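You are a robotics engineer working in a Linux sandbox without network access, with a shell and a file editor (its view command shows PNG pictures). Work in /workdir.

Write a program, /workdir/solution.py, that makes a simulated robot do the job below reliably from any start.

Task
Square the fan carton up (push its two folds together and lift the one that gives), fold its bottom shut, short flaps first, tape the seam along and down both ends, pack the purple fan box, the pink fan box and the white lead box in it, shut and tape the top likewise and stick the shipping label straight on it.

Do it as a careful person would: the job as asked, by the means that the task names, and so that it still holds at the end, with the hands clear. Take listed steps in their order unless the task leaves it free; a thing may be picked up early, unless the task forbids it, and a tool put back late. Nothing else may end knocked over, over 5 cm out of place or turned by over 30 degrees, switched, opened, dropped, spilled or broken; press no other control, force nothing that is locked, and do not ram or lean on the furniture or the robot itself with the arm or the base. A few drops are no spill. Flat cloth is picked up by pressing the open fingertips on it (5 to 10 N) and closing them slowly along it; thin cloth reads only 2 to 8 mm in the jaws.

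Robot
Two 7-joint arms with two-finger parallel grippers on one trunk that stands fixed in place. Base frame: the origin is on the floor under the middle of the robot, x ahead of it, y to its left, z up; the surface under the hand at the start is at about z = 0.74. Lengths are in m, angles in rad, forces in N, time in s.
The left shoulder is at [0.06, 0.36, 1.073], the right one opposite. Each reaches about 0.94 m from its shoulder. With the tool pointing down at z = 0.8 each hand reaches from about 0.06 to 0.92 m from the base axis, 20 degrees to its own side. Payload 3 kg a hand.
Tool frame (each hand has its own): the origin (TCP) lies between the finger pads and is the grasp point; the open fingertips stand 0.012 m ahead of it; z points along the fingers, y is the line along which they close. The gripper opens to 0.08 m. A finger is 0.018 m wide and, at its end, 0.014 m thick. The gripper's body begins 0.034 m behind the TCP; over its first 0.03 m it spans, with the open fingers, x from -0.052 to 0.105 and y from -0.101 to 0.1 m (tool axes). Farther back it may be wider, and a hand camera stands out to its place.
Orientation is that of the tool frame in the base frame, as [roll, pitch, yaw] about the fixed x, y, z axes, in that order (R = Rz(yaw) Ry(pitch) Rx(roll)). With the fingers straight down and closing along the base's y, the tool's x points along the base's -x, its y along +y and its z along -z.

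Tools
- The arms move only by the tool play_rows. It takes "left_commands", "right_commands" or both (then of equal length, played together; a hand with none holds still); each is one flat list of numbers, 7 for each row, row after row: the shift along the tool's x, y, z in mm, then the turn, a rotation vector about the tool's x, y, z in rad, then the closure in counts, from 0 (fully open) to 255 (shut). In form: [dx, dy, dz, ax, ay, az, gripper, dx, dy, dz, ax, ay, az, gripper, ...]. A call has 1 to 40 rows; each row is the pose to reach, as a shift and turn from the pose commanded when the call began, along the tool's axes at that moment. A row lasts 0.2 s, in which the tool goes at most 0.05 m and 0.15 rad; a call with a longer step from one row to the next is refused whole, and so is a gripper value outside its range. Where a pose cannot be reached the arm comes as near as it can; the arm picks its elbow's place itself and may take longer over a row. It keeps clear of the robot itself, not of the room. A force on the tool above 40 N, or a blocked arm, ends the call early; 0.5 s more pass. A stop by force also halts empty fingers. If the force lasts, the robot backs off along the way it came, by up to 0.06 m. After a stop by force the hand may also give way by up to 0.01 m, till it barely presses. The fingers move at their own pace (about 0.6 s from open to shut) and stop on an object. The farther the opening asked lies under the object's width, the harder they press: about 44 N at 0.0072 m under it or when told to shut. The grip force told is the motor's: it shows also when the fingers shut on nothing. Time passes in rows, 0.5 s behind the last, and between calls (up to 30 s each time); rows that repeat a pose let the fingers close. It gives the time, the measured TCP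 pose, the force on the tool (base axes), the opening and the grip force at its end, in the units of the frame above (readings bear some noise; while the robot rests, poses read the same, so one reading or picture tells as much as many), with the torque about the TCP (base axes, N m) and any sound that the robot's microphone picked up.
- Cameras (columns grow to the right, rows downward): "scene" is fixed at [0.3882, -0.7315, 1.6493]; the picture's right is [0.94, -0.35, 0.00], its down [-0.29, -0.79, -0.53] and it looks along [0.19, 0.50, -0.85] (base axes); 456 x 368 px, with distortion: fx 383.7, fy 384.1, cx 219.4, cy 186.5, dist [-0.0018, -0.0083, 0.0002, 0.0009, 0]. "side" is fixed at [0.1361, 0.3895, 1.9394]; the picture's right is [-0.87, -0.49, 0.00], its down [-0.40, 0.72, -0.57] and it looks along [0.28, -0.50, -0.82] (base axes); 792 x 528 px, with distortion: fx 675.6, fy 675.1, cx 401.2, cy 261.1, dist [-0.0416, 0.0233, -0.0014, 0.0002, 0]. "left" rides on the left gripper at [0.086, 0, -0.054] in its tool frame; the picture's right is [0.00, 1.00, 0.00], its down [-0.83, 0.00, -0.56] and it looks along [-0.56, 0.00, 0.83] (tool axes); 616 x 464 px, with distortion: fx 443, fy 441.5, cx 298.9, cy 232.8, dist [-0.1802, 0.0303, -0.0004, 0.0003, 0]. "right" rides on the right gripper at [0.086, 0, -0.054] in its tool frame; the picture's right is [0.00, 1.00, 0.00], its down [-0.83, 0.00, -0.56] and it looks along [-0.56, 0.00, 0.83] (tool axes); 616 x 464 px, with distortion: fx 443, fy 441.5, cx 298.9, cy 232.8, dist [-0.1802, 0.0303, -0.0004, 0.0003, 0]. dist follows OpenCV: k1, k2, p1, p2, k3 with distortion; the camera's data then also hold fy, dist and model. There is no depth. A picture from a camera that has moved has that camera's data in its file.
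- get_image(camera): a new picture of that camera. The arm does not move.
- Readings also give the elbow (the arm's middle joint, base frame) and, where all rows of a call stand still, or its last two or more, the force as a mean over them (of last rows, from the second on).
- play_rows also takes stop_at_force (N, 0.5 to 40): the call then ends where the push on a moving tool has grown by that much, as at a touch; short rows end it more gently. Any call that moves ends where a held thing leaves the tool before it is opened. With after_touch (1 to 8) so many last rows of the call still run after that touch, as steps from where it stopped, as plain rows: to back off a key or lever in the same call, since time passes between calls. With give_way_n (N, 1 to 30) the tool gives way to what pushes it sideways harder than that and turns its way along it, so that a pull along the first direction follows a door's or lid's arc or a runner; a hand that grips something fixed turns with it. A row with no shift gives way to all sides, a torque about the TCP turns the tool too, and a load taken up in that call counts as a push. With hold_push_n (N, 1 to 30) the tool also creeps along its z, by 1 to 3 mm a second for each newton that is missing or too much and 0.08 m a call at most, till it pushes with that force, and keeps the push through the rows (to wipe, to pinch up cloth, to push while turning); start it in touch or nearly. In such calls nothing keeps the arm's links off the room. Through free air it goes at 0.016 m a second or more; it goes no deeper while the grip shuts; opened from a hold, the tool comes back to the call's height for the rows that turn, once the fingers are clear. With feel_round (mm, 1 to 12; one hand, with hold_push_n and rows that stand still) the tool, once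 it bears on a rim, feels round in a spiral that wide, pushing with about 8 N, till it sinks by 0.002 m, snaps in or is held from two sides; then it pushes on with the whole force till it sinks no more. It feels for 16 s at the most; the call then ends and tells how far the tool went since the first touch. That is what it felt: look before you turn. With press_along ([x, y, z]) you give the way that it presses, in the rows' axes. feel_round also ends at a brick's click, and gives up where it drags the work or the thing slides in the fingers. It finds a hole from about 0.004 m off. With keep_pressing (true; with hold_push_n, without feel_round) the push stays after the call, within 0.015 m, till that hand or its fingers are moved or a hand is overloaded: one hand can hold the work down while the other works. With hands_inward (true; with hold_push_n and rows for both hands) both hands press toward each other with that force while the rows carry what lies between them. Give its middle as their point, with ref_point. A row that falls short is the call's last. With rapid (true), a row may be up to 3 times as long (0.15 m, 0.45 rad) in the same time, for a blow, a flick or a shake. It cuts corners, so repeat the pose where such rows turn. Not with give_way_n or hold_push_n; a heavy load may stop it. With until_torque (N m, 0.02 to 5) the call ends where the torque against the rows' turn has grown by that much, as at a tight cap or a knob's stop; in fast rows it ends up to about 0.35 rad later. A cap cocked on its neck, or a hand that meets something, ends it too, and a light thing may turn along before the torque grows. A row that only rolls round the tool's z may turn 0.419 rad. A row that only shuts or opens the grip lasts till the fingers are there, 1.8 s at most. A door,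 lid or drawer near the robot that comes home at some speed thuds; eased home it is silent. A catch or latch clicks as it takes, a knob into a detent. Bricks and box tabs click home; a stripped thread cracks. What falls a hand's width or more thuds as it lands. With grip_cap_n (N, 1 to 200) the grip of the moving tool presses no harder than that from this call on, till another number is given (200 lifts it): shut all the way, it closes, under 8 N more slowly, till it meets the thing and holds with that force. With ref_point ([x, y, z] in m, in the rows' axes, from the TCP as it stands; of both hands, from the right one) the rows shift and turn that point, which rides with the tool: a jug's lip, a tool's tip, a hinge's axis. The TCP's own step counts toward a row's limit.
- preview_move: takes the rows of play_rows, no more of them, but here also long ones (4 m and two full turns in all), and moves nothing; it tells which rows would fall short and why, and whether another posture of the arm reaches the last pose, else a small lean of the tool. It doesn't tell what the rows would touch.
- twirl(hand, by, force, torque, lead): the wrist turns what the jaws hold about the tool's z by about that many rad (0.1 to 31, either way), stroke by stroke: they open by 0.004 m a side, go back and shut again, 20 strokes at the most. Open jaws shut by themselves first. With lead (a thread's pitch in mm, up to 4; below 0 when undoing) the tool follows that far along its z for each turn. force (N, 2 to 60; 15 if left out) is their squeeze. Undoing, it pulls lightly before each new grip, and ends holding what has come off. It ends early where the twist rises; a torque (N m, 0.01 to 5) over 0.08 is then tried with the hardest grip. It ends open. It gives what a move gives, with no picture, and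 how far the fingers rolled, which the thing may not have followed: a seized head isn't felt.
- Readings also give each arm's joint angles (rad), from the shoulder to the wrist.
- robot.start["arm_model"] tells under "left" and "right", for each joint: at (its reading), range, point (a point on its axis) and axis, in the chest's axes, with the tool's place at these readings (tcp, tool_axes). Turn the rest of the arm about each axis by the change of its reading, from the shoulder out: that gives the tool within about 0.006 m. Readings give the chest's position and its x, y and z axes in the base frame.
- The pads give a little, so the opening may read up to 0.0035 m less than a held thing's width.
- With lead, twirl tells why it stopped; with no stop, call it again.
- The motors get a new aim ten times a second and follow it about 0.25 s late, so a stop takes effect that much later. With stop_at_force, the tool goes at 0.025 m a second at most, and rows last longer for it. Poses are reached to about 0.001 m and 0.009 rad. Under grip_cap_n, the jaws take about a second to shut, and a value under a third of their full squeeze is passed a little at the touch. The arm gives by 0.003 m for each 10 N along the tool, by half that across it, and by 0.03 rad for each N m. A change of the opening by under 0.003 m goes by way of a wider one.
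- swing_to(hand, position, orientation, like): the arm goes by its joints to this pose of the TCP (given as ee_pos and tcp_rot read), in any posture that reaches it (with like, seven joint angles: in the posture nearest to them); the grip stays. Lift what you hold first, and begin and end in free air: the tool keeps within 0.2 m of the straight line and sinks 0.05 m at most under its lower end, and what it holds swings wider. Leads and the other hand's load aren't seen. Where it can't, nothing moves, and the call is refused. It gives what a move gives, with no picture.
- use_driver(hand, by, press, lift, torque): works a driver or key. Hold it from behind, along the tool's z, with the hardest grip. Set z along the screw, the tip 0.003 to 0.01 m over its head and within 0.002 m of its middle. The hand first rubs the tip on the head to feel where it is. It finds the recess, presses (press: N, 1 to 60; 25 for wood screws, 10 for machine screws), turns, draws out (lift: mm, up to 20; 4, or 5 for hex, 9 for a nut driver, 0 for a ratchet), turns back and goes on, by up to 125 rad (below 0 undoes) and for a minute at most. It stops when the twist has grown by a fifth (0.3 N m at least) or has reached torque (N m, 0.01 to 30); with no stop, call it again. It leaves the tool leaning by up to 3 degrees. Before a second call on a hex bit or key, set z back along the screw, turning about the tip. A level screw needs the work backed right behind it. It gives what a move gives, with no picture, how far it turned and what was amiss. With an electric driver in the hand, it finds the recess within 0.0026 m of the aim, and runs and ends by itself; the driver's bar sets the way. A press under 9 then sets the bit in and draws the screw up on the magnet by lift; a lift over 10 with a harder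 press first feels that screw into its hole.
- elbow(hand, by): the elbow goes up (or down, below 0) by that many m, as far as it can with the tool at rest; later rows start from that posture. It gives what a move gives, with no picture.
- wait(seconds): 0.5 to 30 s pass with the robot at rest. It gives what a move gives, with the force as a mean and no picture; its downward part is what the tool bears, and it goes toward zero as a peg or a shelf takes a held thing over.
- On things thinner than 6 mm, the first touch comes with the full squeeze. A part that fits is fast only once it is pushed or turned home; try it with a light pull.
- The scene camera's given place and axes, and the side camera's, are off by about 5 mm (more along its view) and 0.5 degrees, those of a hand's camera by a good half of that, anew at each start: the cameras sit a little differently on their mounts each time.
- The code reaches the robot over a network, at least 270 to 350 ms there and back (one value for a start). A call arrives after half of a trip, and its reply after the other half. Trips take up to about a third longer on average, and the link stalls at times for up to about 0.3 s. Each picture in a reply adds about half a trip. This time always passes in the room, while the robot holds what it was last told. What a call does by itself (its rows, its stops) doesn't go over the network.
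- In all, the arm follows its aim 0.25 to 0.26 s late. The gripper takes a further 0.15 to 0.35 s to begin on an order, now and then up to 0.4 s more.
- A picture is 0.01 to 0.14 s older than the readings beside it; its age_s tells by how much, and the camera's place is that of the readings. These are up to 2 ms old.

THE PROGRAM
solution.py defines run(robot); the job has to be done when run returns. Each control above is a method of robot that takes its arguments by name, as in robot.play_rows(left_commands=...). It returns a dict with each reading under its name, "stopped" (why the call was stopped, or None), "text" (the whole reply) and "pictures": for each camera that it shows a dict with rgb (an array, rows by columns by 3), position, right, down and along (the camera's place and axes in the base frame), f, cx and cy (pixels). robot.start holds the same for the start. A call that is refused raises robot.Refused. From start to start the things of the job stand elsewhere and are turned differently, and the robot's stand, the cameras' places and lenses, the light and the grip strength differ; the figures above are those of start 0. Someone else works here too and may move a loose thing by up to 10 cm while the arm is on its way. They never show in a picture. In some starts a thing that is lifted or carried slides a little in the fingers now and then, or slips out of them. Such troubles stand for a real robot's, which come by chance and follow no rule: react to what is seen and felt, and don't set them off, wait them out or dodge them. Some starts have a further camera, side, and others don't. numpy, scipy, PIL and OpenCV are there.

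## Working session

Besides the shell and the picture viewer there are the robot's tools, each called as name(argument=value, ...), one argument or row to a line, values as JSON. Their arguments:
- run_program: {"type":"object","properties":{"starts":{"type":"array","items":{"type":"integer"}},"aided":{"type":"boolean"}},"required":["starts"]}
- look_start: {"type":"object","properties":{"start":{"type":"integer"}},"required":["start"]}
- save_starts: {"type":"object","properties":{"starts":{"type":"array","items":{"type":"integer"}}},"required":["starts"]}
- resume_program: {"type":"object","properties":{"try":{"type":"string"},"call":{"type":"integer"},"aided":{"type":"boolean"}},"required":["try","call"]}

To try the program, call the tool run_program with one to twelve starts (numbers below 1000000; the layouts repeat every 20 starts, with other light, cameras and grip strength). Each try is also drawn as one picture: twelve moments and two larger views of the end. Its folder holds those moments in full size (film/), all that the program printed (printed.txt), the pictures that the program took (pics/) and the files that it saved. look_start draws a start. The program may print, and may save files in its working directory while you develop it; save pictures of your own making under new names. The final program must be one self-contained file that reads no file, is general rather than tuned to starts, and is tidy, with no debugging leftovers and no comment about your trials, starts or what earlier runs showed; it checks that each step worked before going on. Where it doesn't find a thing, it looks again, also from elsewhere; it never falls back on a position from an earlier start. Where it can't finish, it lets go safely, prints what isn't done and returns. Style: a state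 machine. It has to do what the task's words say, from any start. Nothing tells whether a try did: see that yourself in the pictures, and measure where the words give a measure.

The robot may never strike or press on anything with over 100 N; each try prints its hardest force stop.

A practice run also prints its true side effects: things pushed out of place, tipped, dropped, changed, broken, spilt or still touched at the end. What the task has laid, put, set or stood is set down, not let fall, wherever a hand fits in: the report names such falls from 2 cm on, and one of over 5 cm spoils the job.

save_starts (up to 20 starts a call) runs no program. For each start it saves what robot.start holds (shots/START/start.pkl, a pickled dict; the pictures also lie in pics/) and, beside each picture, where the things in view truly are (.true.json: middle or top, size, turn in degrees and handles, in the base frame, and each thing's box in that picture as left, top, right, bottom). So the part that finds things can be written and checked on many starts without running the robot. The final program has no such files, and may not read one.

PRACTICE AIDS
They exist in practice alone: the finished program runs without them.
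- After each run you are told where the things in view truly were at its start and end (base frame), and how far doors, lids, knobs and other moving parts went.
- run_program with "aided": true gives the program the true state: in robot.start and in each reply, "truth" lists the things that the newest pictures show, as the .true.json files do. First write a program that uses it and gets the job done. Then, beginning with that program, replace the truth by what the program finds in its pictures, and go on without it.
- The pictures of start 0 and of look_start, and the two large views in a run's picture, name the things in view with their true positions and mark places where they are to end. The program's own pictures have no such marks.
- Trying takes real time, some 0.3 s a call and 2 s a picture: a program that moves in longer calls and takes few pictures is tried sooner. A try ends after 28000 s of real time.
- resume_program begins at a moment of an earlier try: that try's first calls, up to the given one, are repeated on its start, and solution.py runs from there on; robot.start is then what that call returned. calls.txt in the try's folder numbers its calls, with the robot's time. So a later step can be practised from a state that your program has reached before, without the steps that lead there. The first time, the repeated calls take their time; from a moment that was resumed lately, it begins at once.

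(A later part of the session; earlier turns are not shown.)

```bash
cd /workdir && cat things.py && cat dev.py && cat mk.sh
```

```text
# ---------------------------------------------------------------------------
# The things of the job. The place of one that lies on the table is (x, y, bearing).
# ---------------------------------------------------------------------------

TABLE = 0.74
LENGTH, WIDTH = 0.24, 0.20      # of the carton's panels
HALF_LENGTH, HALF_WIDTH = 0.1218, 0.1018    # from its middle to the middle of the card
CARD = 0.0035
OUTER_LENGTH, OUTER_WIDTH = HALF_LENGTH + CARD / 2, HALF_WIDTH + CARD / 2
WALL, FLAP = 0.094, 0.10        # between the short flaps' hinges; from hinge to tip
RIM_UPSIDE_DOWN, RIM_UPRIGHT = 0.198, 0.0998    # height of the short flaps' hinges
LONG_HINGE = 0.004              # the long flaps' hinges, over those of the short ones
LID = LONG_HINGE + CARD / 2     # the face of the shut long flaps, likewise
FLAT_HALF = (LENGTH + WIDTH) / 2
# How far the near, far, left and right flap are folded in; those that were let go half way have sprung back.
OPEN, SHUT, SPRUNG = (0, 0, 0, 0), (), [(88, 88, 40, 0), (88, 88, 40, 40)]

ROLL, ROLLER = 0.055, 0.0135    # radii of the gun's roll of tape and of its roller
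ROLLER_FROM_ROLL = np.array([0.107, -0.060, 0.029])     # from under the roll's middle, as the gun lies
GUN_GRIP = pose((-0.178, 0.033, 0), np.diag([-1.0, 1, -1]))     # the tool, in the roller's frame
HANDLE_WIDTH = 0.022
GRIP_STIFFNESS = 25             # N m for each radian that the gun is twisted in the jaws
HANDLE_END = (0.119, 0, 0)      # in the tool's frame
GUN_NOSE, GUN_TAIL = 0.121, -0.19   # from the roll's middle

BOXES = {'purple': (0.178, 0.054, 0.076), 'pink': (0.178, 0.054, 0.076), 'white': (0.10, 0.04, 0.04)}
LABEL_LENGTH, LABEL_WIDTH, FEEDER_HEIGHT = 0.114, 0.092, 0.075


def cuboid(low, high):
    return np.array([(x, y, z) for z in (low[2], high[2]) for x in (low[0], high[0]) for y in (low[1], high[1])])


def block(length, width, top, foot=0):
    return cuboid((-length / 2, -width / 2, foot), (length / 2, width / 2, top))


def disc(radius, height):
    return np.array([heading(angle) * radius + Z * height for angle in range(0, 360, 15)])


def lying(place):
    return pose((place[0], place[1], TABLE), axes(Z, heading(place[2])))


def alike(place, another, distance, angle):
    return norm((place - another) / [distance, distance, angle]) < 1


HANDLE = cuboid((GUN_TAIL, -0.038, 0.016), (-0.059, -0.016, 0.044))
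HANDLE_OVERTURNED = HANDLE * [1, -1, 1] - Z * 0.008
# The convex parts with which each thing takes up room on the table; the label's is its feeder.
BULK = {'gun': [HANDLE, disc(ROLL, 0), cuboid((0, -0.074, 0), (GUN_NOSE, -0.03, 0))],
        'label': [cuboid((-0.086, -0.06, 0), (0.057, 0.06, 0))],
        **{name: [block(*size)] for name, size in BOXES.items()}}
LABEL_WAY = cuboid((0.05, -0.05, 0), (0.22, 0.035, 0))     # what the hand needs ahead of the feeder


def rim_points(parts, place):
    """Points every few millimetres round the footprints of these parts."""
    points = []
    for part in parts:
        ring = cv2.convexHull(placed(part, lying(place))[:, :2].astype(np.float32))[:, 0]
        points += [np.linspace(a, b, int(norm(b - a) / 0.005) + 2) for a, b in zip(ring, np.roll(ring, -1, axis=0))]
    return np.vstack(points)


class Carton:
    """A standing carton. `end` points along the seam towards the robot, `side` across it to the right."""

    def __init__(self, x, y, direction, corner, rim):
        self.place, self.rim = np.array([x, y, direction, corner]), rim
        self.middle, self.direction, self.corner = np.array([x, y, TABLE]), direction, corner
        self.end, self.side = heading(direction), heading(direction + corner)

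    def point(self, along, across, up):
        """A point by its distances from the middle of the rim."""
        return self.middle + along * self.end + across * self.side + (self.rim + up) * Z

    def towards(self, goal, share):
        """The carton on its way to another place."""
        return Carton(*(self.place + (goal.place - self.place) * share), goal.rim)

    def walls(self):
        return np.array([self.point(*corner) for corner in block(2 * OUTER_LENGTH, 2 * OUTER_WIDTH, LID, -self.rim)])

    def flaps(self, angles):
        """The near, far, left and right flap, each folded in by its angle."""
        near, far, left, right = angles
        short = [[self.point(sign * (HALF_LENGTH - r * sin(angle)), across, r * cos(angle))
                  for r in (0, FLAP) for across in (-WIDTH / 2, WIDTH / 2)] for sign, angle in ((1, near), (-1, far))]
        long = [[self.point(along, sign * (HALF_WIDTH - r * sin(angle)), LONG_HINGE + r * cos(angle))
                 for r in (0, FLAP) for along in (-LENGTH / 2, LENGTH / 2)] for sign, angle in ((-1, left), (1, right))]
        return list(np.array(short + long))

    def room(self, points, spots=None):
        """How far the nearest of these points is from its footprint, or from the area between spots (along, across)."""
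        corners = self.walls() if spots is None else np.array([self.point(*spot, 0) for spot in spots])
        ring = cv2.convexHull(corners[:, :2].astype(np.float32))
        return min(-cv2.pointPolygonTest(ring, (float(x), float(y)), True) for x, y in points)

_run=run
def run(robot):
    import pickle, builtins, sys, linecache, traceback
    np.set_printoptions(precision=4, suppress=True, linewidth=160)
    class Proxy:
        def __init__(s):
            s.Refused=robot.Refused; s.old=[]; s.f=open('log.pkl','wb'); s.n=0; s.truth={}
            if REPLAY:
                with open('/workdir/runs/%s/log.pkl'%REPLAY[0],'rb') as f:
                    for i in range(REPLAY[1]+1): s.old.append(pickle.load(f))
                s.start=pickle.loads(s.old[0][2])
            else:
                s.start=robot.start
                if 'arm_model' not in s.start: s.start=dict(s.start,arm_model=pickle.load(open('/workdir/shots/6/start.pkl','rb'))['arm_model'])
            s.keep('start',{},s.start)
        def keep(s,name,kw,r):
            f=sys._getframe(2); where=[]
            while f:
                if type(f.f_locals.get('self')).__name__ not in('Hands','Arm') and f.f_code.co_name not in('run','<module>','attempt','att','wrapped','g') and f.f_globals is globals(): where.append((f.f_code.co_name,f.f_lineno))
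                f=f.f_back
            if isinstance(r,dict):
                for t in r.get('truth',[]): s.truth[t['name']]=t
            pickle.dump((name,dict(kw,where=where),pickle.dumps(r)),s.f); s.f.flush()
        def __getattr__(s,name):
            def call(**kw):
                s.n+=1
                if s.n<len(s.old):
                    nm,k,r=s.old[s.n]; r=pickle.loads(r)
                    if nm!=name: raise SystemExit('replay diverged at %d: %s was %s'%(s.n,name,nm))
                    for a in kw:
                        if a.endswith('commands') and (a not in k or len(k[a])!=len(kw[a]) or np.abs(np.array(k[a])-kw[a]).max()>0.05): _print('replay differs at',s.n)
                else:
                    try: r=getattr(robot,name)(**kw)
                    except robot.Refused as e: r=str(e)
                s.keep(name,kw,r)
                if isinstance(r,str): raise robot.Refused(r)
                return r
            return call
    _print=builtins.print
    px=Proxy()
    def quiet(*a,**k):
        if px.n>=len(px.old): _print('#%d'%px.n,*a,**k)
    globals()['print']=quiet
    _find=Shape.find; notes=open('finds.pkl','wb')
    def find(s,pictures,guess,*a,**k):
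        r=_find(s,pictures,guess,*a,**k); f=sys._getframe(1)
        pickle.dump((px.n,f.f_code.co_name,f.f_locals.get('name','carton'),np.array(guess),r,dict(px.truth)),notes); notes.flush()
        return r
    Shape.find=find
    if LENIENT:
        def lenient(ok,why):
            if not ok: print('WARN',why)
        globals()['require']=lenient
    def watch(name,forced):
        f=getattr(Eyes,name)
        def g(*a):
            r=f(*a); print('  ',name,r)
            return forced if name in FORCED else r
        setattr(Eyes,name,g)
    watch('taped',True); watch('inside',True); watch('label_on',0)
    _hp=handle_pivot
    def hp(*a): r=_hp(*a); print('   pivot %.1f'%r); return r
    globals()['handle_pivot']=hp
    _att=attempt
    def att(action):
        def wrapped():
            try: return action()
            except Exception as e:
                if not isinstance(e,(Trouble,robot.Refused)): print(traceback.format_exc()[-600:])
                raise
        wrapped.__name__=action.__name__
        return _att(wrapped)
    globals()['attempt']=att
    def quiet(*a,**k):
        if len(a)==1 and hasattr(Job,str(a[0])): open('states.txt','a').write('%d %s\n'%(px.n,a[0]))
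        else: _print('#%d'%px.n,*a,**k)
    globals()['print']=quiet
    if EXPERIMENT and np.allclose(px.start['left_ee_pos'],[0.4873,0.2007,1.0363],atol=0.004): return experiment(px)
    try: _run(px)
    except (Trouble,robot.Refused) as e:
        print('ABORT',e)
        try: px.get_image(camera='side')
        except robot.Refused: pass
#!/bin/bash
cd /workdir
{ cat ${SRC:-core.py things.py sight.py eyes.py job.py}; if [ -n "$1" ]; then echo "REPLAY=('$(basename $(ls -d runs/$1*))',$2)"; else echo "REPLAY=None"; fi; echo "LENIENT=${LENIENT:-0}"; echo "FORCED='${FORCED}'"; echo "EXPERIMENT='${EXP}'"; [ -n "$EXP" ] && cat $EXP; cat dev.py; } > solution.py
python3 -m py_compile solution.py
```

```bash
cd /workdir && cat sight.py eyes.py
```

```text
# ---------------------------------------------------------------------------
# Seeing. A thing is a few convex parts of one paint; it is found by fitting their outline to pictures.
# ---------------------------------------------------------------------------

LENS = np.array([0.086, 0, -0.054])     # a hand's camera, in the tool's frame
LENS_TILT = 34.2                        # between the fingers and its axis
FREE_TILT = 28                          # between the fingers and the middle of its free view
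# Red over green and blue over green, as logarithms and against the table's; and how far they may be off.
PAINTS = {'card': (0.34, -0.46, 0.29), 'tape': (0.46, -0.66, 0.19), 'red': (1.0, -0.08, 0.42),
          'purple': (0.13, 0.26, 0.13), 'pink': (0.32, 0.09, 0.14), 'white': (0.05, -0.02, 0.14), 'table': (0, 0, 0.1)}


def watching(target, side, height, tilt):
    """The pose from which a hand's camera looks at a point, from `height` above it and `tilt` towards `side`."""
    return pose(target + (Z + side * np.tan(np.radians(tilt))) * height, leaning(side, tilt - FREE_TILT, side), LENS)


def tones(rgb):
    red, green, blue = cv2.split(np.log(cv2.GaussianBlur(rgb.astype(np.float32), (0, 0), 0.9) + 4))
    return np.dstack([red - green, blue - green, green])


def table_tone(rgb):
    """The commonest greyish tone of a picture."""
    tone = tones(rgb).reshape(-1, 3)
    middle = np.array([-0.03, -0.04, np.median(tone[:, 2])])
    for spread in (0.25, 0.12, 0.06):
        near = (norm(tone[:, :2] - middle[:2], axis=1) < spread) & (abs(tone[:, 2] - middle[2]) < 0.5)
        middle = np.median(tone[near], axis=0)
    return middle


class Picture:
    def __init__(self, data, mount, grey, gap):
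        self.told = pose(data['position'], np.column_stack([data['right'], data['down'], data['along']]))
        self.mount = mount
        self.focus, self.centre = np.array([data['f'], data['fy']]), np.array([data['cx'], data['cy']])
        self.lens = data['dist']
        self.tone = (tones(data['rgb']) - grey).astype(np.float32)
        self.free = np.ones(self.tone.shape[:2], np.float32)
        tool = pose(self.eye, rotation(self.turn[:, 0], LENS_TILT) @ axes(self.turn[:, 2], -self.turn[:, 1]), LENS)
        for side in (-1, 1):
            finger = [(x, side * (gap / 2 + y), z) for x in (-0.012, 0.012)
                      for y, z in ((-0.002, TIP + 0.002), (0.016, TIP + 0.002), (0.028, -0.02), (0.028, -0.034), (-0.002, -0.034))]
            cv2.fillConvexPoly(self.free, cv2.convexHull(self.project(placed(finger, tool)).astype(np.int32)), 0)
        self.plain = cv2.cvtColor(data['rgb'], cv2.COLOR_RGB2GRAY)

    @property
    def eye(self):
        return (self.told @ self.mount.correction)[:3, 3]

    @property
    def turn(self):
        return (self.told @ self.mount.correction)[:3, :3]

    def landmarks(self):
        """The rays to the picture's telling spots, in the camera's axes, and what each spot looks like."""
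        spots, looks = cv2.SIFT_create(1500, contrastThreshold=0.02).detectAndCompute(self.plain, self.free.astype(np.uint8))
        if len(spots) < 2:
            return np.empty((0, 3)), np.empty((0, 128), np.float32)
        bent = (np.array([[spot.pt] for spot in spots]) - 0.25 - self.centre) / self.focus
        straight = cv2.undistortPoints(bent, np.eye(3), np.array(self.lens))[:, 0]
        return np.column_stack([straight, np.ones(len(spots))]), looks

    def project(self, points):
        x, y, z = np.moveaxis((points - self.eye) @ self.turn, -1, 0)
        x, y = x / np.maximum(z, 0.005), y / np.maximum(z, 0.005)
        k1, k2, p1, p2, k3 = self.lens
        r = np.minimum(x * x + y * y, 2)
        swell = 1 + r * (k1 + r * (k2 + r * k3))
        bent = [x * swell + 2 * p1 * x * y + p2 * (r + 2 * x * x), y * swell + p1 * (r + 2 * y * y) + 2 * p2 * x * y]
        return np.stack(bent, axis=-1) * self.focus + self.centre

    def cast(self, points, height):
        """Where the rays through these points meet a level plane."""
        return self.eye + (points - self.eye) * (height - self.eye[2]) / (points[:, 2:] - self.eye[2])

    def likeness(self, paint):
        """For each pixel, from 0 to 1, how like the paint it is; NaN where the fingers are."""
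        red, blue, spread = PAINTS[paint]
        if paint == 'pink':     # it fades where the light glares on it
            red = red * np.clip(1.13 - self.tone[..., 2] / 0.6, 0.2, 1)
        alike = 1 / (1 + (np.hypot(self.tone[..., 0] - red, self.tone[..., 1] - blue) / spread) ** 6)
        if paint == 'white':
            alike *= np.clip((self.tone[..., 2] - 0.07) / 0.25, 0, 1)
        if paint == 'table':
            alike *= self.tone[..., 2] > -0.6
        return np.where(self.free > 0, alike, np.nan).astype(np.float32)

    def sample(self, image, points):
        pixels = self.project(points).astype(np.float32)
        return cv2.remap(image, pixels[..., 0], pixels[..., 1], cv2.INTER_LINEAR, borderValue=np.nan)

    def share(self, paint, points):
        """How much of these points shows the paint."""
        seen = self.sample(self.likeness(paint), np.array([points]))
        return np.nan_to_num(seen).sum() / max(np.isfinite(seen).sum(), 0.3 * len(points))

    def tape_on(self, points, side):
        """For each of these points on card, whether its tone differs from that of the card to both sides of it."""
        tone = self.sample(np.where(self.free[..., None] > 0, self.tone, np.nan),
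                           points[:, None] + side * np.array([[-0.05], [-0.044], [0.044], [0.05], [-0.012], [-0.004], [0.004], [0.012]]))
        return norm((tone[:, 4:] - tone[:, :4]).mean(1) * [1, 1, 0.5], axis=1) > 0.05

    def plan_view(self, paint, height, low, high, step):
        """The likeness on a level rectangle, with x along the rows; and the points of it."""
        xs, ys = np.meshgrid(np.arange(low[0], high[0], step), np.arange(low[1], high[1], step), indexing='ij')
        grid = np.dstack([xs, ys, np.full_like(xs, height)])
        return self.sample(self.likeness(paint), grid), grid

    def outline(self, parts):
        """Points along the outline of these parts, as weights of all their corners, and a step outward from each."""
        corners, weights, onward, owners, rings = np.vstack(parts), [], [], [], []
        one, first = np.eye(len(corners)), 0
        for k, part in enumerate(parts):
            shadow = self.cast(part, TABLE)[:, :2].astype(np.float32)
            ring = cv2.convexHull(shadow, returnPoints=False)[:, 0]
            rings.append(shadow[ring])
            for a, b in zip(first + ring, first + np.roll(ring, -1)):
                count = int(norm(corners[a] - corners[b]) / 0.005) + 1
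                weights += [one[a] + (one[b] - one[a]) * (i + 0.5) / count for i in range(count)]
                onward += [corners[b] - corners[a]] * count
                owners += [k] * count
            first += len(part)
        points = np.array(weights) @ corners
        outward = np.cross(points - self.eye, onward)
        outward /= norm(outward, axis=1, keepdims=True) + 1e-12
        beyond = self.cast(points + outward * 0.004, TABLE)
        bare = [all(cv2.pointPolygonTest(ring, (x, y), False) < 0 for ring in rings) for x, y, _ in beyond]
        return np.array(weights)[bare], outward[bare]


class Mount:
    """How a hand's camera really sits: so that the rays to a spot from two of its pictures meet."""

    def __init__(self):
        self.views, self.sightings = [], []
        self.correction = np.eye(4)

    def learn(self, picture):
        rays, looks = picture.landmarks()
        for camera, old_rays, old_looks in self.views:
            if len(rays) and len(old_rays) and norm((camera - picture.told)[:3, 3]) > 0.05:
                self.sightings += [(camera, old_rays[best.trainIdx], picture.told, rays[best.queryIdx])
                                   for best, second in cv2.BFMatcher().knnMatch(looks, old_looks, k=2)
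                                   if best.distance < 0.75 * second.distance]
        self.views.append((picture.told, rays, looks))
        if len(self.sightings) < 60:
            return
        first, first_ray, second, second_ray = map(np.array, zip(*self.sightings))

        def correction(errors):
            return pose(errors[:3] * 0.003, Rotation.from_rotvec(errors[3:] * 0.005).as_matrix())

        def misses(errors):
            a, b = first @ correction(errors), second @ correction(errors)
            u, v = (a[:, :3, :3] @ first_ray[..., None])[..., 0], (b[:, :3, :3] @ second_ray[..., None])[..., 0]
            across_u, across_v = np.cross(u, (b - a)[:, :3, 3]), np.cross(v, (b - a)[:, :3, 3])
            return picture.focus[0] * (across_u * v).sum(1) / np.sqrt((across_u ** 2 + across_v ** 2).sum(1))

        errors, missed = np.zeros(6), misses(np.zeros(6))
        slopes = np.array([misses(nudge) - missed for nudge in np.eye(6)]).T
        for pixels in np.geomspace(8, 0.8, 20):
            trust = 1 / (1 + ((missed + slopes @ errors) / pixels) ** 2) ** 2
            errors = -np.linalg.solve(slopes.T * trust @ slopes + pixels ** 2 * np.eye(6), slopes.T * trust @ missed)
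        self.correction = correction(errors)


class Shape:
    """`parts(place)` gives the corners of each convex part; `units` are small steps of each number of a place."""

    def __init__(self, paint, parts, units=(0.001, 0.001, 0.5)):
        self.paint, self.parts, self.units = paint, parts, np.array(units)

    @classmethod
    def rigid(cls, paint, *parts):
        return cls(paint, lambda place: [placed(part, lying(place)) for part in parts])

    @classmethod
    def carton(cls, rim, shut):
        """Its place is x, y, direction and corner, and then how far each flap leans in, unless they are shut."""
        def parts(place):
            carton = Carton(*place[:4], rim)
            return [carton.walls()] + ([] if shut else carton.flaps(place[4:]))
        return cls('card', parts, (0.001, 0.001, 0.5, 0.5) + (() if shut else (0.5,) * 4))

    def candidates(self, picture, guess, reach, sweep, count):
        """The places within `reach` and `sweep` of the guess where the picture has most of this shape, and how much."""
        top = np.vstack(self.parts(guess))[:, 2].max()
        size = norm(picture.cast(np.vstack(self.parts(guess)), top)[:, :2] - guess[:2], axis=1).max()
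        step = max(0.004, size / 40)
        half = int(size / step) + 6
        view, grid = picture.plan_view(self.paint, top, guess[:2] - reach - half * step, guess[:2] + reach + half * step, step)
        without_print = binary_fill_holes(cv2.morphologyEx(np.nan_to_num(view), cv2.MORPH_CLOSE, np.ones((3, 3))) > 0.5)
        seen = np.isfinite(view).astype(np.float32)
        view = seen * (without_print - np.float32(0.4))

        def mean_under(mask):
            total, share = (cv2.matchTemplate(image, mask / mask.sum(), cv2.TM_CCORR) for image in (view, seen))
            return total / np.maximum(share, 0.5)

        found = []
        for turn in np.arange(-sweep, sweep + 1, 5):
            place = np.array([*guess[:2], guess[2] + turn, *guess[3:]])
            body = np.zeros((2 * half + 1,) * 2, np.float32)
            for part in self.parts(place):
                shadow = (picture.cast(part, top)[:, :2] - guess[:2])[:, ::-1] / step + half
                cv2.fillConvexPoly(body, cv2.convexHull(shadow.round().astype(np.int32)), 1)
            match = mean_under(body) - mean_under(cv2.dilate(body, np.ones((7, 7))) - body)
            for i, j in np.argwhere((match == cv2.dilate(match, np.ones((9, 9)))) & (match > 0.3)):
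                found.append((np.array([*grid[i + half, j + half, :2], *place[2:]]), match[i, j]))
        best = []
        for place, match in sorted(found, key=lambda entry: -entry[1]):
            if len(best) < count and all(norm((place - other)[:3] / [0.02, 0.02, 15]) > 1 for other, _ in best):
                best.append((place, match))
        return best

    def fit(self, pictures, place, reaches=(0.024, 0.014, 0.008, 0.005, 0.004, 0.004)):
        """The place near this one that fits the pictures best, and the share of the outline that is then seen."""
        place = np.array(place, float)
        likenesses = [picture.likeness(self.paint) for picture in pictures]
        for reach in reaches:
            parts = self.parts(place)
            corners = np.vstack(parts)
            nudged = np.array([np.vstack(self.parts(place + nudge)) - corners for nudge in np.diag(self.units)])
            slopes, misses, strengths = [], [], []
            for picture, likeness in zip(pictures, likenesses):
                weights, outward = picture.outline(parts)
                points = weights @ corners
                step = norm(points - picture.eye, axis=1).mean() / picture.focus[0] / 2     # half a pixel
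                offsets = np.arange(-int(reach / step) - 4, int(reach / step) + 5) * step
                across = picture.sample(likeness, points[:, None] + outward[:, None] * offsets[:, None])
                seen = np.isfinite(across[:, len(offsets) // 2])
                offsets = offsets[4:-4]
                drop = np.clip(np.nan_to_num(across[:, :-8] - across[:, 8:]), 0, 1) ** 2
                best = (drop * np.exp(-(offsets / reach) ** 2)).argmax(1)
                drop *= abs(np.arange(len(offsets)) - best[:, None]) <= 4
                misses.append((drop @ offsets / (drop.sum(1) + 1e-9))[seen])
                strengths.append(np.clip(drop.max(1) * 4, 0, 1)[seen])
                slopes.append(((weights @ nudged) * outward).sum(2).T[seen])
            slopes, misses, strengths = np.vstack(slopes), np.hstack(misses), np.hstack(strengths)
            change = np.zeros(len(place))
            for _ in range(5):
                trust = strengths / (1 + ((misses - slopes @ change) / (reach / 2)) ** 2) ** 2
                change = np.linalg.solve(slopes.T * trust @ slopes + 1e-7 * np.eye(len(place)), slopes.T * trust @ misses)
            place += change * self.units
        return place, (strengths * (abs(misses - slopes @ change) < 0.003)).sum() / max(len(misses), 25)

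    def find(self, pictures, guess, reach, sweep, count=3):
        """The best place round the guess, and how sure it is, from 0 to 1."""
        best = (None, 0)
        for picture in pictures:
            for place, match in self.candidates(picture, np.array(guess, float), np.array(reach), sweep, count):
                place, seen = self.fit([picture], place)
                best = max(best, (place, np.sqrt(seen * match)), key=lambda entry: entry[1])
        return best if best[0] is None else (self.fit(pictures, best[0], (0.008, 0.005, 0.005))[0], best[1])


SHAPES = {'flat': Shape.rigid('card', block(2 * FLAT_HALF - 0.008, 0.301, 0.009, 0.003), block(2 * FLAT_HALF, WALL, 0.009, 0.003)),
          'gun': Shape.rigid('red', HANDLE, disc(0.036, 0.053)),
          'overturned gun': Shape.rigid('red', HANDLE_OVERTURNED),
          'label': Shape.rigid('white', block(LABEL_LENGTH, LABEL_WIDTH, FEEDER_HEIGHT, FEEDER_HEIGHT - 0.0001)),
          'purple': Shape.rigid('purple', block(*BOXES['purple'])),
          'pink': Shape.rigid('pink', block(*BOXES['pink'])),
          'white': Shape.rigid('white', block(*BOXES['white'], BOXES['white'][2] - 0.0001))}


def table_edge(pictures):
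    """The x at which the table's top begins."""
    views = [picture.plan_view('table', TABLE, (0.1, -0.6), (0.8, 0.5), 0.004) for picture in pictures]
    rows = np.hstack([view for view, _ in views])
    is_table = np.nansum(rows, axis=1) > 0.25 * np.isfinite(rows).sum(1) + 1
    begins = np.flatnonzero(np.convolve(is_table, np.ones(8), 'valid') == 8)
    return views[0][1][begins[0], 0, 0] if len(begins) and begins[0] else None


def seam_of(picture, carton):
    """The shut carton, moved onto the dark line between its long flaps; or None if there is no such line."""
    alongs, step = np.linspace(-0.11, 0.11, 45), 0.0005
    acrosses = np.arange(-70, 71) * step
    brightness = np.where(picture.free > 0, picture.tone[..., 2], np.nan).astype(np.float32)
    view = picture.sample(brightness, carton.point(alongs[:, None, None], acrosses[:, None], LID))
    groove = np.clip(np.nan_to_num(np.minimum(view[:, :-16], view[:, 16:]) - view[:, 8:-8]), 0, 0.5)
    lines = [(offset, slope) for offset in range(-36, 37) for slope in range(-24, 25)]
    depths = np.array([groove[range(45), np.round(62 + offset + slope * alongs / 0.11).astype(int)].mean() for offset, slope in lines])
    if depths.max() < 0.06:
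        return None
    offset, slope = np.array(lines)[depths > 0.9 * depths.max()].mean(0) * step
    x, y, _ = carton.point(0, offset, 0)
    return Carton(x, y, carton.direction + np.degrees(slope / 0.11), carton.corner, carton.rim)


def handle_pivot(widths_before, widths_now):
    """By how much the gun's handle has tipped up towards the camera, which makes it look wider."""
    return np.degrees(0.66 * (1 - np.percentile(widths_before / np.maximum(widths_now, 1), 70)))


# For each thing: the middle of the search, from the table's edge; and how far that reaches and sweeps.
WHERE_TO_LOOK = {'flat': ((0.18, -0.28, -90), (0.15, 0.3), 40), 'gun': ((0.25, -0.58, 0), (0.2, 0.3), 60),
                 'label': ((0.32, 0.08, 180), (0.15, 0.3), 60), **dict.fromkeys(BOXES, ((0.18, 0.12, 180), (0.2, 0.4), 90))}


class Eyes:
    """Finds things with the hands' cameras, and remembers where they were last seen."""

    def __init__(self, robot, hands):
        self.robot, self.hands = robot, hands
        self.grey, self.places, self.edge, self.latest = {}, {}, None, []
        self.mounts = {hand: Mount() for hand in HANDS}

    def shoot(self, *hands):
        pictures = []
        for hand in hands:
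            data = self.robot.get_image(camera=hand)['pictures'][hand]
            if hand not in self.grey:
                self.grey[hand] = table_tone(data['rgb'])
            picture = Picture(data, self.mounts[hand], self.grey[hand], self.hands.gap(hand))
            if len(picture.mount.views) < 7:
                picture.mount.learn(picture)
            pictures.append(picture)
        self.latest = pictures
        return pictures

    def look(self, **poses):
        self.hands.prepare(**{hand: [p] for hand, p in poses.items()})
        return self.shoot(*poses)

    def lookout(self, hand, target, side, height, tilt):
        """A pose for looking at a point from about this bearing, drawn in towards the shoulder as far as need be."""
        offset = heading(side) * height * np.tan(np.radians(tilt))
        reach = (target + offset - self.hands.arms[hand].shoulder) * [1, 1, 0]
        offset -= reach * max(0, 1 - 0.46 / norm(reach))
        return watching(target, unit(offset), height, np.degrees(np.arctan2(norm(offset), height)))

    def spot(self, name, pictures, guess, reach, sweep, least=0.62):
        """Tells whether the pictures show the thing round the guess, and notes its place."""
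        place, sureness = SHAPES[name].find(pictures, guess, reach, sweep)
        if sureness > max(least, 0.78 * (name == 'white')):
            self.places[name] = place
            return True
        return False

    def survey(self):
        """Find the table's edge and everything that the job needs."""
        self.places.clear()
        for ahead, aside in ((0.53, 0), (0.64, 0.07), (0.46, -0.07)):
            pictures = self.look(left=watching(np.array([ahead, aside + 0.14, TABLE]), -X, 0.72, 10),
                                 right=watching(np.array([ahead, aside - 0.42, TABLE]), -X, 0.72, 10))
            self.look(left=watching(np.array([ahead + 0.03, 0.10, TABLE]), heading(100), 0.55, 22),
                      right=watching(np.array([ahead + 0.05, -0.32, TABLE]), heading(265), 0.55, 20))
            self.edge = self.edge or table_edge(pictures)
            for name, ((x, y, direction), reach, sweep) in WHERE_TO_LOOK.items():
                if self.edge and name not in self.places:
                    self.spot(name, pictures, (self.edge + x, y, direction), reach, sweep)
            if len(self.places) == len(WHERE_TO_LOOK):
                return
        raise Trouble('not found: %s' % ', '.join(set(WHERE_TO_LOOK) - set(self.places)))

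    def search(self, hand, last, *names):
        """Look round a place for any of these things, from one side after another. Tells which was found."""
        for side in (180, 130, 230):
            pictures = self.look(**{hand: self.lookout(hand, lying(last)[:3, 3], side, 0.62, 14)})
            for name in names:
                if self.spot(name, pictures, last, 0.28, 180 if 'gun' in name else 90):
                    return name
        raise Trouble('not found: %s' % names[0])

    def gun_overturned(self):
        """Find the gun, and tell whether it lies on its other side. Then only the roll tells its handle's ends apart."""
        name = self.search('right', self.places['gun'], 'gun', 'overturned gun')
        if name != 'gun':
            place, middle = self.places[name], placed(HANDLE_OVERTURNED, lying(self.places[name])).mean(0)
            ends = place, np.array([*(2 * middle[:2] - place[:2]), wrap(place[2] + 180)])
            self.places[name] = max(ends, key=lambda end: self.latest[0].share('card', placed(disc(0.05, 0.03), lying(end))))
        return name != 'gun'

    def unmoved(self, name, pictures):
        last = self.places[name]
        place, seen = SHAPES[name].fit(pictures, last, (0.012, 0.008, 0.005))
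        return seen > 0.45 and alike(place, last, 0.008, 3)

    def views(self, carton, height, hands=HANDS):
        """Sets of pictures of the standing carton, each from other sides."""
        for turn, up in ((0, height), (20, 0.52), (-20, 0.52)):
            sides = {'left': 125 + turn, 'right': 265 + turn}
            yield self.look(**{hand: self.lookout(hand, carton.point(0, 0, 0), sides[hand], up, 29) for hand in hands})

    def carton(self, guess, *states):
        """The standing carton, measured near where it should be, and which of these states its flaps are in; or None."""
        for pictures in self.views(guess, 0.42 if states == (SHUT,) else 0.48):
            fits = [(*Shape.carton(guess.rim, flaps is SHUT).find(pictures, [*guess.place, *flaps], 0.12, 30), flaps) for flaps in states]
            place, sureness, flaps = max(fits, key=lambda fit: fit[1])
            if sureness > 0.62:
                return Carton(*place[:4], guess.rim), flaps
        return None, None

    def seam(self, guess):
        """The carton, measured by its seam, while the left hand holds it shut."""
        for pictures in self.views(guess, 0.42, ['right']):
            place, sureness = Shape.carton(guess.rim, True).find(pictures, guess.place, 0.05, 15)
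            found = sureness > 0.5 and seam_of(pictures[0], Carton(*place, guess.rim))
            if found:
                return found
        raise Trouble('the flaps are not shut')

    def handle_widths(self):
        """How wide the gun's handle looks in the right hand, at a few places along it."""
        picture, = self.shoot('right')
        grid = np.dstack(np.broadcast_arrays(np.linspace(0.058, 0.075, 9)[:, None], np.arange(-0.018, 0.018, 0.0001), -0.015))
        return (picture.sample(picture.likeness('red'), placed(grid, self.hands.measured('right'))) > 0.5).sum(1)

    def taped(self, carton):
        """Tells whether tape runs along the seam in the latest pictures, and down both ends."""
        seam = carton.point(np.linspace(-0.115, 0.115, 24)[:, None], 0, LID)
        found = [np.any([picture.tape_on(seam, carton.side) for picture in self.latest], axis=0)]
        self.hands.park('left')
        for sign, beyond, height in ((1, 0.12, 0.5), (-1, 0.075, 0.38)):
            wall = carton.point(sign * OUTER_LENGTH, 0, LID - np.linspace(0.010, 0.034, 7)[:, None])
            offset, height = sign * carton.end * beyond + carton.side * 0.14, TABLE + height - wall[3, 2]
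            view = watching(wall[3], unit(offset), height, np.degrees(np.arctan2(norm(offset), height)))
            picture, = self.look(right=turned(view, Y, 12 * sign, placed(LENS, view)))
            found.append(picture.tape_on(wall, carton.side))
        return min(map(np.mean, found)) > 0.8

    def inside(self, carton, name, end):
        """Tells whether the latest pictures show this box in the carton, at its far end (-1), middle (0) or near end (1)."""
        length, width, height = BOXES[name]
        top = [carton.point(end * (LENGTH - width) / 2 + along * width, across * length, height - WALL)
               for along in np.linspace(-0.4, 0.4, 9) for across in np.linspace(-0.45, 0.45, 19)]
        return min(picture.share('card', top) for picture in self.latest) < 0.75

    def label_on(self, carton, across):
        """How far askew the label is on the shut carton in the latest pictures; or None if it is not there."""
        height = carton.rim + LID
        shape = Shape.rigid('white', block(LABEL_LENGTH, LABEL_WIDTH, height + 0.0001, height))
        place, sureness = shape.find(self.latest, (*carton.point(0, across, 0)[:2], carton.direction), 0.05, 30)
        return place[2] - carton.direction if sureness > 0.62 else None
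```

```bash
cd /workdir && sed -n 1,400p job.py
```

```text
# ---------------------------------------------------------------------------
# The job
# ---------------------------------------------------------------------------

TAPE_DOWN = 0.051               # how far the tape goes down each end
FIRST_LEAN = -7                 # the gun leans ahead: at first so little that its frame clears the carton's edge,
TOP_LEAN = -15                  # then by this much,
END_LEANS = (-66, -60, -54, -48)    # on the last wall as far as the arm allows, for the jaws bear little twist,
CUT_LEAN = -35                  # and at last so little that its blade meets that wall
LABEL_OFFSET = 0.049            # from the seam to the label's middle
BOX_END = {'purple': -1, 'pink': 1, 'white': 0}  # where each box goes: far end, near end, middle
ROOMY = 0.475                   # from the right shoulder to the carton's middle
CLAMP_ROOM = [(-0.02, -0.1), (0.02, -0.1), (-0.02, -0.19), (0.02, -0.19)]   # what the left hand needs to set it down,
ROLLER_ROOM = [(-0.12, 0), (-0.15, -0.03), (-0.15, 0.03)]       # what the gun needs beside the far wall,
POKING_ROOM = [(-0.12, -0.08), (-0.195, -0.075), (-0.205, -0.10), (-0.195, -0.12)]     # and the left hand if it pokes there
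CLAMP_HEIGHT = 0.018            # from the clamping fingertips to the carton's open end
BOX_SQUEEZE = 20                # newtons; the boxes do not bear the full grip
SQUARING = 'square the carton up'
TRIES = 5                       # how often a state is entered for one step of the job
AFTER_FAILURE = {'make_room': 'survey', 'turn_over': 'check_turned', 'pack': 'check_box', 'recover_gun': 'check_tape',
                 **dict.fromkeys(('stand_up', 'square', 'fold_short', 'fold_long'), 'check_standing'),
                 **dict.fromkeys(('fetch_gun', 'start_tape', 'run_tape', 'end_tape', 'return_gun'), 'recover_gun'),
                 **dict.fromkeys(('face_feeder', 'label'), 'check_label')}      # any other state is tried again


def chain(stages):
    return [p for stage in stages.values() for p in stage]


def together(*stages):
    """Paths for both hands, from lists of (left, right) poses."""
    return dict(zip(HANDS, map(list, zip(*[pair for stage in stages for pair in stage]))))


def fingertip_on(point, normal, turn, half_span=FINGER_THICKNESS):
    """The pose in which the fingertips just touch a plane, right over a point of it."""
    standoff = FINGER_WIDTH / 2 * abs(normal @ turn[:, 0]) + half_span * abs(normal @ turn[:, 1])
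    return pose(point + normal * standoff, turn, at=(0, 0, TIP))


def flap_face(hinge, inward, angle, radius):
    """A point on the outer face of a flap that is folded in by `angle`, and that face's normal."""
    normal = sin(angle) * Z - cos(angle) * inward
    return hinge + radius * (sin(angle) * inward + cos(angle) * Z) + normal * CARD / 2, normal


def raking(hinge, inward, angle, radius, turn):
    """An open, upright hand that straddles a flap, with the edge of its outer pad on it."""
    outer = -np.sign(turn[:, 1] @ inward) * WIDE_OPEN / 2
    return pose(flap_face(hinge, inward, angle, radius)[0], turn, at=(0, outer, TIP))


def clamping(middle, direction, roll, pitch, up, gap):
    """Open fingertips on both long walls, rolled about the line between them, the wrists raised by `pitch`."""
    across, poses = heading(direction + 90), []
    for sign in (-1, 1):
        flat = pose(middle + Z * up + sign * across * (OUTER_WIDTH + gap), rotation(across, roll) @ axes(-sign * across, -Z), (0, 0, TIP))
        edge = flat[:3, 3] + flat[:3, 2] * TIP + Z * FINGER_WIDTH / 2
        poses.append(turned(flat, np.cross(sign * across, Z), pitch, edge))
    return poses


def require(condition, complaint):
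    if not condition:
        raise Trouble(complaint)


class Job:
    """Each state is a method that does one step, checks it, and returns the next state."""

    def __init__(self, robot):
        self.hands = Hands(robot)
        self.eyes = Eyes(robot, self.hands)
        self.to_do = [SQUARING, 'shut and tape the bottom', *('pack the %s box' % name for name in BOXES),
                      'shut and tape the top', 'stick the label on']
        self.to_pack = list(BOXES)
        self.carton = self.gun_home = None
        self.gun_grip, self.handle_widths, self.end_lean, self.weight = GUN_GRIP, None, None, None
        self.holding_down = False   # whether the left hand keeps the flaps shut
        self.put_down = None        # how to be rid of what the hands carry

    # ----- finding things and room -----

    def survey(self):
        self.eyes.survey()
        if self.gun_home is None:
            self.gun_home = self.eyes.places['gun']
        return self.make_room

    def find_carton(self, guess, flaps=OPEN):
        found, _ = self.eyes.carton(guess, flaps)
        require(found, 'the carton is not standing as it should')
        self.carton = found

    def footprints(self, *names):
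        """Points round these things, or else round all that stands on the table beside the carton."""
        return np.vstack([rim_points(BULK[name], self.eyes.places[name]) for name in names or ('gun', 'label', *self.to_pack)])

    def places_along(self, rim, direction, corner, nearest, wished, farthest, leftmost=-0.12):
        """Places for the carton in a row from the middle to the right, at an x that suits the table."""
        x = np.clip(wished, self.eyes.edge + nearest, self.eyes.edge + farthest)
        return [Carton(x, y, direction(x, y), corner, rim) for y in np.arange(leftmost, -0.42, -0.005)]

    def station(self, rim):
        """A free place where both arms can fold and tape. The seam points at the right shoulder, or past it."""
        others, shoulder = self.footprints(), self.hands.arms['right'].shoulder

        def direction(x, y):
            way = shoulder[:2] - (x, y)
            return bearing(way) % 360 + np.interp(norm(way), [ROOMY - 1e-6, ROOMY, 0.51, 0.62], [16, 7, 0, -13])

        def merit(carton):
            x, y, _ = carton.middle
            distance = min(norm(shoulder[:2] - (x, max(y, shoulder[1]))), ROOMY)
            areas = [None] if rim > RIM_UPRIGHT else [None, ROLLER_ROOM, POKING_ROOM][:2 + (distance < ROOMY)]
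            room = min(carton.room(others, spots) for spots in areas)
            return min(room, 0.02), distance, x, -abs(y - np.interp(x, [0.42, 0.52], [-0.04, -0.14]))

        reaches = np.arange(0.228 if self.to_pack else 0.178, 0.13, -0.014)
        carton = max((option for reach in reaches for option in self.places_along(rim, direction, 90, 0.135, 0.54, reach, -0.04)), key=merit)
        self.hands.home['right'] = (0.48, min(-0.46, carton.middle[1] - 0.30), 1.38)
        return carton

    def packers(self, carton, name):
        """The hands that can pick this box up beside the carton and reach into it."""
        place = self.eyes.places[name]
        if carton.room(rim_points([block(0.08, 0.204, 0), block(0.26, 0.03, 0)], place)) < 0.015:
            return []
        return [hand for hand in HANDS if all(norm(p[:2] - self.hands.arms[hand].shoulder[:2]) < 0.77 for p in (place, carton.middle))]

    def packing_place(self):
        """A free place in line with the table, from which as many of the next boxes as can be are packed."""
        c, tall = self.carton, self.footprints('label', *(name for name in self.to_pack if BOX_END[name]))
        others = self.footprints() if self.to_pack else np.vstack([self.footprints(), self.label_way()])

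        def merit(goal):
            if c.rim == goal.rim:
                room = min(c.towards(goal, share).room(tall) for share in (0.3, 0.5, 0.7))
            else:
                room = goal.room(tall, CLAMP_ROOM)
            return min(goal.room(others), room + 0.018, 0.03), *[bool(self.packers(goal, name)) for name in self.to_pack]

        return max(self.places_along(RIM_UPRIGHT, lambda x, y: 180, 90, 0.13, 0.46, 0.21), key=merit)

    def close_in(self, name, paths_of, clear_of=()):
        """Bring hands to a thing, looking on the way whether it is still there.

        `paths_of(place)` gives each hand's path: where it looks from, where it waits close by, and what follows.
        """
        hands, eyes = self.hands, self.eyes
        doubted, confirmed = np.full(3, np.inf), False
        for _ in range(6):
            last = eyes.places[name]
            paths = paths_of(last)
            hands.prepare(clear_of, **paths)
            if not eyes.spot(name, eyes.shoot(*paths), last, 0.13, 40, 0.8) and not confirmed:
                eyes.search(list(paths)[-1], last, name)
                confirmed = alike(eyes.places[name], last, 0.008, 3)
            elif alike(eyes.places[name], last, 0.025, 8):
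                paths = paths_of(eyes.places[name])
                hands.move(**{hand: path[1] for hand, path in paths.items()}, speed=0.15)
                if eyes.unmoved(name, eyes.shoot(*paths)) or alike(eyes.places[name], doubted, 0.004, 2):
                    return paths
                doubted, confirmed = eyes.places[name], False
                hands.move(**{hand: path[0] for hand, path in paths.items()})
        raise Trouble('cannot get to: %s' % name)

    def room_wanted(self, sign, *names):
        """How much nearer than they should be these things are to the flat carton's left (-1) or right (1) fold."""
        x, y, direction = self.eyes.places['flat']
        out, along = ((self.footprints(*names) - (x, y)) @ np.column_stack([heading(direction), heading(direction + 90)])[:2]).T
        return (np.interp(abs(along), [0.11, 0.12, 0.16, 0.17], [0.031, 0.012, 0.012, -1]) + FLAT_HALF - sign * out).max()

    def make_room(self):
        """Make room for the fingers beside both folds: shift the gun and slide the carton to the right."""
        hands, places = self.hands, self.eyes.places
        right = heading(places['flat'][2])
        slide = self.room_wanted(-1, 'label', *BOXES)
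        slide = slide + 0.004 if slide > 0.003 else 0
        shift = slide + self.room_wanted(1, 'gun')
        if shift > 0.003:
            self.take_gun()
            self.put_gun(places['gun'] + right * (shift + 0.006))
        if slide:
            def path_of(place):
                press = pose(lying(place)[:3, 3] + Z * 0.009, axes(-Z, right), (0, 0, TIP))
                return {'right': [shifted(press, Z * 0.36), shifted(press, Z * 0.2), press]}

            hands.opening['right'] = WIDE_OPEN
            hands.move(right=shifted(self.close_in('flat', path_of)['right'][-1], Z * 0.012))
            require(hands.touch(3, right=-Z * 0.02), 'the flat carton was not felt')
            hands.bear(5, 0.008, right=-Z)
            hands.shift(right=right * slide, speed=0.02, dwell=1)
            hands.shift(right=Z * 0.05)
            places['flat'] = places['flat'] + right * slide
        return self.stand_up

    # ----- squaring up -----

    def standing_up(self, place, push=0.0115, hold=0.003):
        """Both hands' poses in each stage of opening the flat carton and standing it on its top flaps.

        Each hand aims past its fold: by `push` to make the carton give, and by `hold` to carry it.
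        """
        right = heading(place[2])
        foot = lying(place)[:3, 3] + right * (LENGTH - FLAT_HALF)

        def folds(corner, squeeze):
            """Where the folds are, and how the hands lean, when the carton is opened by `corner` on its lowest edge."""
            front = np.degrees(np.arctan2(WIDTH * sin(corner), LENGTH + WIDTH * cos(corner)))
            front *= np.interp(corner, [24, 70], [0, 1])
            end = corner - front
            margin = 0.002 * sin(corner / 2) - squeeze
            left_fold = foot - right * (LENGTH * cos(front) + margin + np.interp(corner, [24, 50], [0.0015, 0]))
            right_fold = foot + right * (WIDTH * cos(end) + margin)
            return (left_fold + Z * (LENGTH * sin(front) + 0.003), np.interp(end, [24, 45, 80], [-16, 5, 50]),
                    right_fold + Z * (WIDTH * sin(end) + np.interp(corner, [24, 90], [-0.002, 0.002])), front - 12)

        def grips(left_fold, left_lean, right_fold, right_lean):
            edge = (-FINGER_WIDTH / 2, 0, TIP)
            return (pose(left_fold, leaning(-right, left_lean, -right), edge),
                    pose(right_fold, leaning(right, right_lean, right), edge))

        def opened(*stages):
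            return [grips(*folds(*stage)) for stage in stages]

        beside = opened((2, -0.008))
        left_fold, left_lean, right_fold, right_lean = folds(135, hold)
        levelled = [grips(left_fold + Z * 0.07 * s, left_lean + (90 - left_lean) * s,
                          right_fold + Z * 0.07 * s, right_lean + (90 - right_lean) * s) for s in (0.25, 0.5, 0.75, 1)]
        axle = (left_fold + right_fold) / 2 + Z * 0.07
        carry = (self.carton.middle - axle) * [1, 1, 0]
        swivel = wrap(self.carton.direction + 47 - place[2])
        rolled = [[shifted(turned(turned(p, right, -90 * s, axle), Z, swivel * s, axle), carry * s) for p in levelled[-1]]
                  for s in np.linspace(0, 1, 7)[1:]]
        return dict(above=[[shifted(p, Z * height) for p in beside[0]] for height in (0.26, 0.10)],
                    beside=beside,
                    pushed=opened((2, push)),
                    started=opened((4, push), (7, push), (12, push - 0.001), (17, push - 0.0025), (24, push - 0.005), (30, 0.004)),
                    raised=opened((36, 0.002), *[(corner, 0) for corner in np.linspace(42, 132, 16)], (135, hold)),
                    levelled=levelled,
                    rolled=rolled,
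                    lowered=[[shifted(p, Z * (TABLE + 0.16 - axle[2])) for p in rolled[-1]]])

    def stand_up(self):
        hands = self.hands
        across = heading(-92)
        others = np.vstack([self.footprints(), self.footprints('label', 'purple', 'pink') + across[:2] * 0.12])
        options = self.places_along(RIM_UPSIDE_DOWN, lambda x, y: 221, 115, 0.13, 0.52, 0.18)
        self.carton = max(options, key=lambda option: min(option.room(others), 0.035))
        hands.opening.update(left=0.04, right=0.04)
        self.close_in('flat', lambda place: together(*self.standing_up(place).values()))
        place, push, hold = self.eyes.places['flat'], 0.0115, 0.003
        inward = dict(left=heading(place[2]), right=-heading(place[2]))

        def play(stage, **options):
            hands.move(**together(self.standing_up(place, push, hold)[stage]), **options)

        play('beside', speed=0.06)
        play('pushed', speed=0.02, dwell=3)
        push += hands.bear(32, 0.008, **inward)
        play('started', speed=0.025)
        play('raised', speed=0.06, dwell=3)
        hold += hands.bear(7, 0.006, **inward)
        self.put_down = self.lower_carton
        play('levelled', speed=0.06, spin=0.4)
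        play('rolled', speed=0.08, spin=0.4)
        play('lowered', speed=0.06)
        hands.touch(2, left=-Z * 0.016, right=-Z * 0.016)
        self.put_down = None
        hands.shift(left=-across * 0.035 + Z * 0.01, right=across * 0.035 + Z * 0.01, speed=0.025)
        hands.shift(left=-across * 0.04 + Z * 0.03, right=across * 0.04 + Z * 0.03, speed=0.04)
        hands.shift(left=-across * 0.03 + Z * 0.1, right=across * 0.03 + Z * 0.1)
        return self.check_standing

    def check_standing(self):
        eyes = self.eyes
        found, flaps = eyes.carton(self.carton, OPEN, *SPRUNG)
        if self.to_do[0] == SQUARING and (not found or eyes.spot('flat', eyes.latest, eyes.places['flat'], 0.15, 40, 0.8)):
            return self.survey
        require(found, 'the carton is not standing as it should')
        self.carton = found
        if flaps is OPEN or self.to_do[0] == SQUARING:
            return self.square
        self.hands.go_home('right')
        return self.fold_long

    def lower_carton(self):
        drop = min(self.hands.aim[hand][2, 3] for hand in HANDS) - TABLE - 0.03
        self.hands.touch(3, **{hand: -Z * max(drop, 0.001) for hand in HANDS})

    def carry_carton(self, goal):
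        """Pinch both long flaps of the open carton, and set it down square at another place."""
        hands, start = self.hands, self.carton
        nearer = np.interp(goal.middle[0], [0.5, 0.64], [0, 0.02])

        def pinches(share, lift):
            c = start.towards(goal, share)
            return [pose(c.point(along, across, LONG_HINGE + FLAP - 0.025 + lift), axes(-Z, c.end), (0, 0, TIP))
                    for along, across in ((nearer - 0.088, -HALF_WIDTH), (nearer + 0.088, HALF_WIDTH))]

        way = [pinches(share, 0.01) for share in np.linspace(0, 1, 7)]
        hands.opening.update(left=0.05, right=0.05)
        hands.prepare(**together([pinches(0, 0.05), pinches(0, 0)], way, [pinches(1, 0)]))
        hands.move(*pinches(0, 0), speed=0.1)
        hands.grip(left=0, right=0)
        require(all(hands.holds(hand, CARD) for hand in HANDS), 'the flaps were missed')
        self.put_down = self.lower_carton
        hands.move(**together(way), speed=0.08, spin=0.35, dwell=3)
        hands.move(*pinches(1, 0), speed=0.04)
        self.put_down, self.carton = None, goal
        hands.grip(left=0.04, right=0.04)
        hands.shift(left=Z * 0.04, right=Z * 0.04)
        self.find_carton(goal)

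    def square(self):
        goal = self.station(self.carton.rim)
        for _ in range(3):
            self.carry_carton(goal)
            if abs(self.carton.corner - 90) < 3:
                break
        require(abs(self.carton.corner - 90) < 6, 'the carton is not square')
        self.to_do = [step for step in self.to_do if step != SQUARING]
        return self.fold_short

    # ----- folding -----

    def fold_short(self):
        """The left hand pokes one short flap in; the right one rakes the other in, and ends holding both down."""
        hands, c = self.hands, self.carton
        end = -c.end if wrap(c.direction - bearing(hands.arms['right'].shoulder - c.middle)) > 11.5 else c.end

        def poking(angle, away=0):
            """The hand lies over the carton's corner, its narrow side up."""
            radius, aslant = (np.interp(angle, [0, 90], ends) for ends in ((0.045, 0.027), (45, 37)))
            point, normal = flap_face(c.point(0, -0.03, 0) + end * HALF_LENGTH, -end, angle, radius)
            turn = leaning(end * cos(aslant) - c.side * sin(aslant), 64, -end * sin(aslant) - c.side * cos(aslant))
            return fingertip_on(point + normal * away, normal, turn)

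        hinge = c.point(0, 0.021, 0) - end * HALF_LENGTH
        anchor = turned(pose(hinge + Z * 0.076, axes(-Z, -c.side), (0, 0, TIP)), np.cross(Z, end), 14, hinge)
        poke = [poking(0, 0.02), *map(poking, (0, 15, 30, 45, 60, 75, 85, 92))]
        rake = [raking(hinge, end, angle, 0.074, leaning(end, np.interp(angle, [0, 60], [14, 0]), -c.side))
                for angle in (0, 15, 30, 45, 60, 75, 88, 98)]
        leant = turned(rake[-1], c.end, -32, c.point(0, 0.021 + FINGER_WIDTH / 2, 0))
        drawn_back = shifted(poke[-1], Z * 0.02 + end * 0.04)
        drawn_back = [drawn_back, shifted(drawn_back, Z * 0.12 - c.side * 0.05)]

        hands.opening.update(left=0, right=WIDE_OPEN)
        hands.prepare(left=[shifted(poke[0], Z * 0.08 - c.side * 0.06), *poke, *poke[-1:] * len(rake), *drawn_back],
                      right=[anchor @ pose(-Z * 0.05), *[anchor] * len(poke), *rake, leant])
        hands.move(right=anchor, speed=0.1)
        hands.grip(right=0)
        require(hands.holds('right', CARD), 'a short flap was missed')
        hands.move(left=poke[0])
        hands.move(left=poke, speed=0.05)
        hands.grip(right=WIDE_OPEN)
        hands.move(right=rake, speed=0.07)
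        hands.move(left=drawn_back, right=leant, speed=0.1)
        return self.fold_long

    def fold_long(self):
        """Fold the long flaps over the short ones; the left hand ends holding them all down."""
        hands, c = self.hands, self.carton

        def poking(angle, away=0):
            point, normal = flap_face(c.point(0.088, -HALF_WIDTH, LONG_HINGE), c.side, angle, 0.068)
            return fingertip_on(point + normal * away, normal, leaning(-c.side, 38, -c.side))

        poke = [shifted(poking(0, 0.02), Z * 0.09), poking(0, 0.02), *map(poking, range(0, 91, 15))]
        lean = np.interp(norm((c.middle - hands.arms['right'].shoulder)[:2]), [0.52, 0.64], [24, 0])
        hinge = c.point(-0.094, HALF_WIDTH, LONG_HINGE + FINGER_WIDTH / 2 * sin(lean))
        rake = [raking(hinge, -c.side, angle, np.interp(angle, [0, 45, 90], [0.075, 0.07, HALF_WIDTH - 0.04]), leaning(-c.end, lean, c.end))
                for angle in (0, 15, 30, 45, 60, 75, 85, 90)]
        rake[:0] = [shifted(rake[0], c.side * 0.052 + Z * up) for up in (0.05, 0)]
        beside, straddle, aside = self.holds()
        lifted = [shifted(poke[-1], Z * 0.03), shifted(straddle, Z * 0.03)]

        hands.opening.update(left=0, right=WIDE_OPEN)
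        hands.prepare(left=poke, later=[*lifted, straddle, aside, beside], clear_of=rake[-1:] + self.tape_path(END_LEANS[-1])[1:-1])
        hands.move(left=poke[1], speed=0.12)
        hands.move(left=poke[1:], speed=0.06)
        if hands.aim['right'][2, 3] < c.point(0, 0, FLAP)[2]:
            drawn_out = shifted(hands.aim['right'], Z * 0.022 + c.side * 0.018)
            hands.move(right=[drawn_out, shifted(drawn_out, Z * 0.113 + c.side * 0.012)], speed=0.1)
        hands.prepare(right=rake, clear_of=[*lifted, straddle])
        hands.move(right=rake[1], speed=0.15)
        hands.move(right=rake[1:], speed=0.07)
        hands.shift(right=-Z * 0.002, speed=0.02)
        hands.move(left=lifted)
        hands.grip(left=WIDE_OPEN)
        hands.move(left=shifted(straddle, -Z * 0.002), speed=0.04, dwell=2)
        hands.shift(right=Z * 0.05 + c.side * 0.01, dwell=2)
        hands.bear(13, 0.012, left=-Z)
        hands.shift(right=Z * 0.05 + c.side * 0.12)
        self.carton = self.eyes.seam(c)
        self.holding_down = True
        return self.fetch_gun
```

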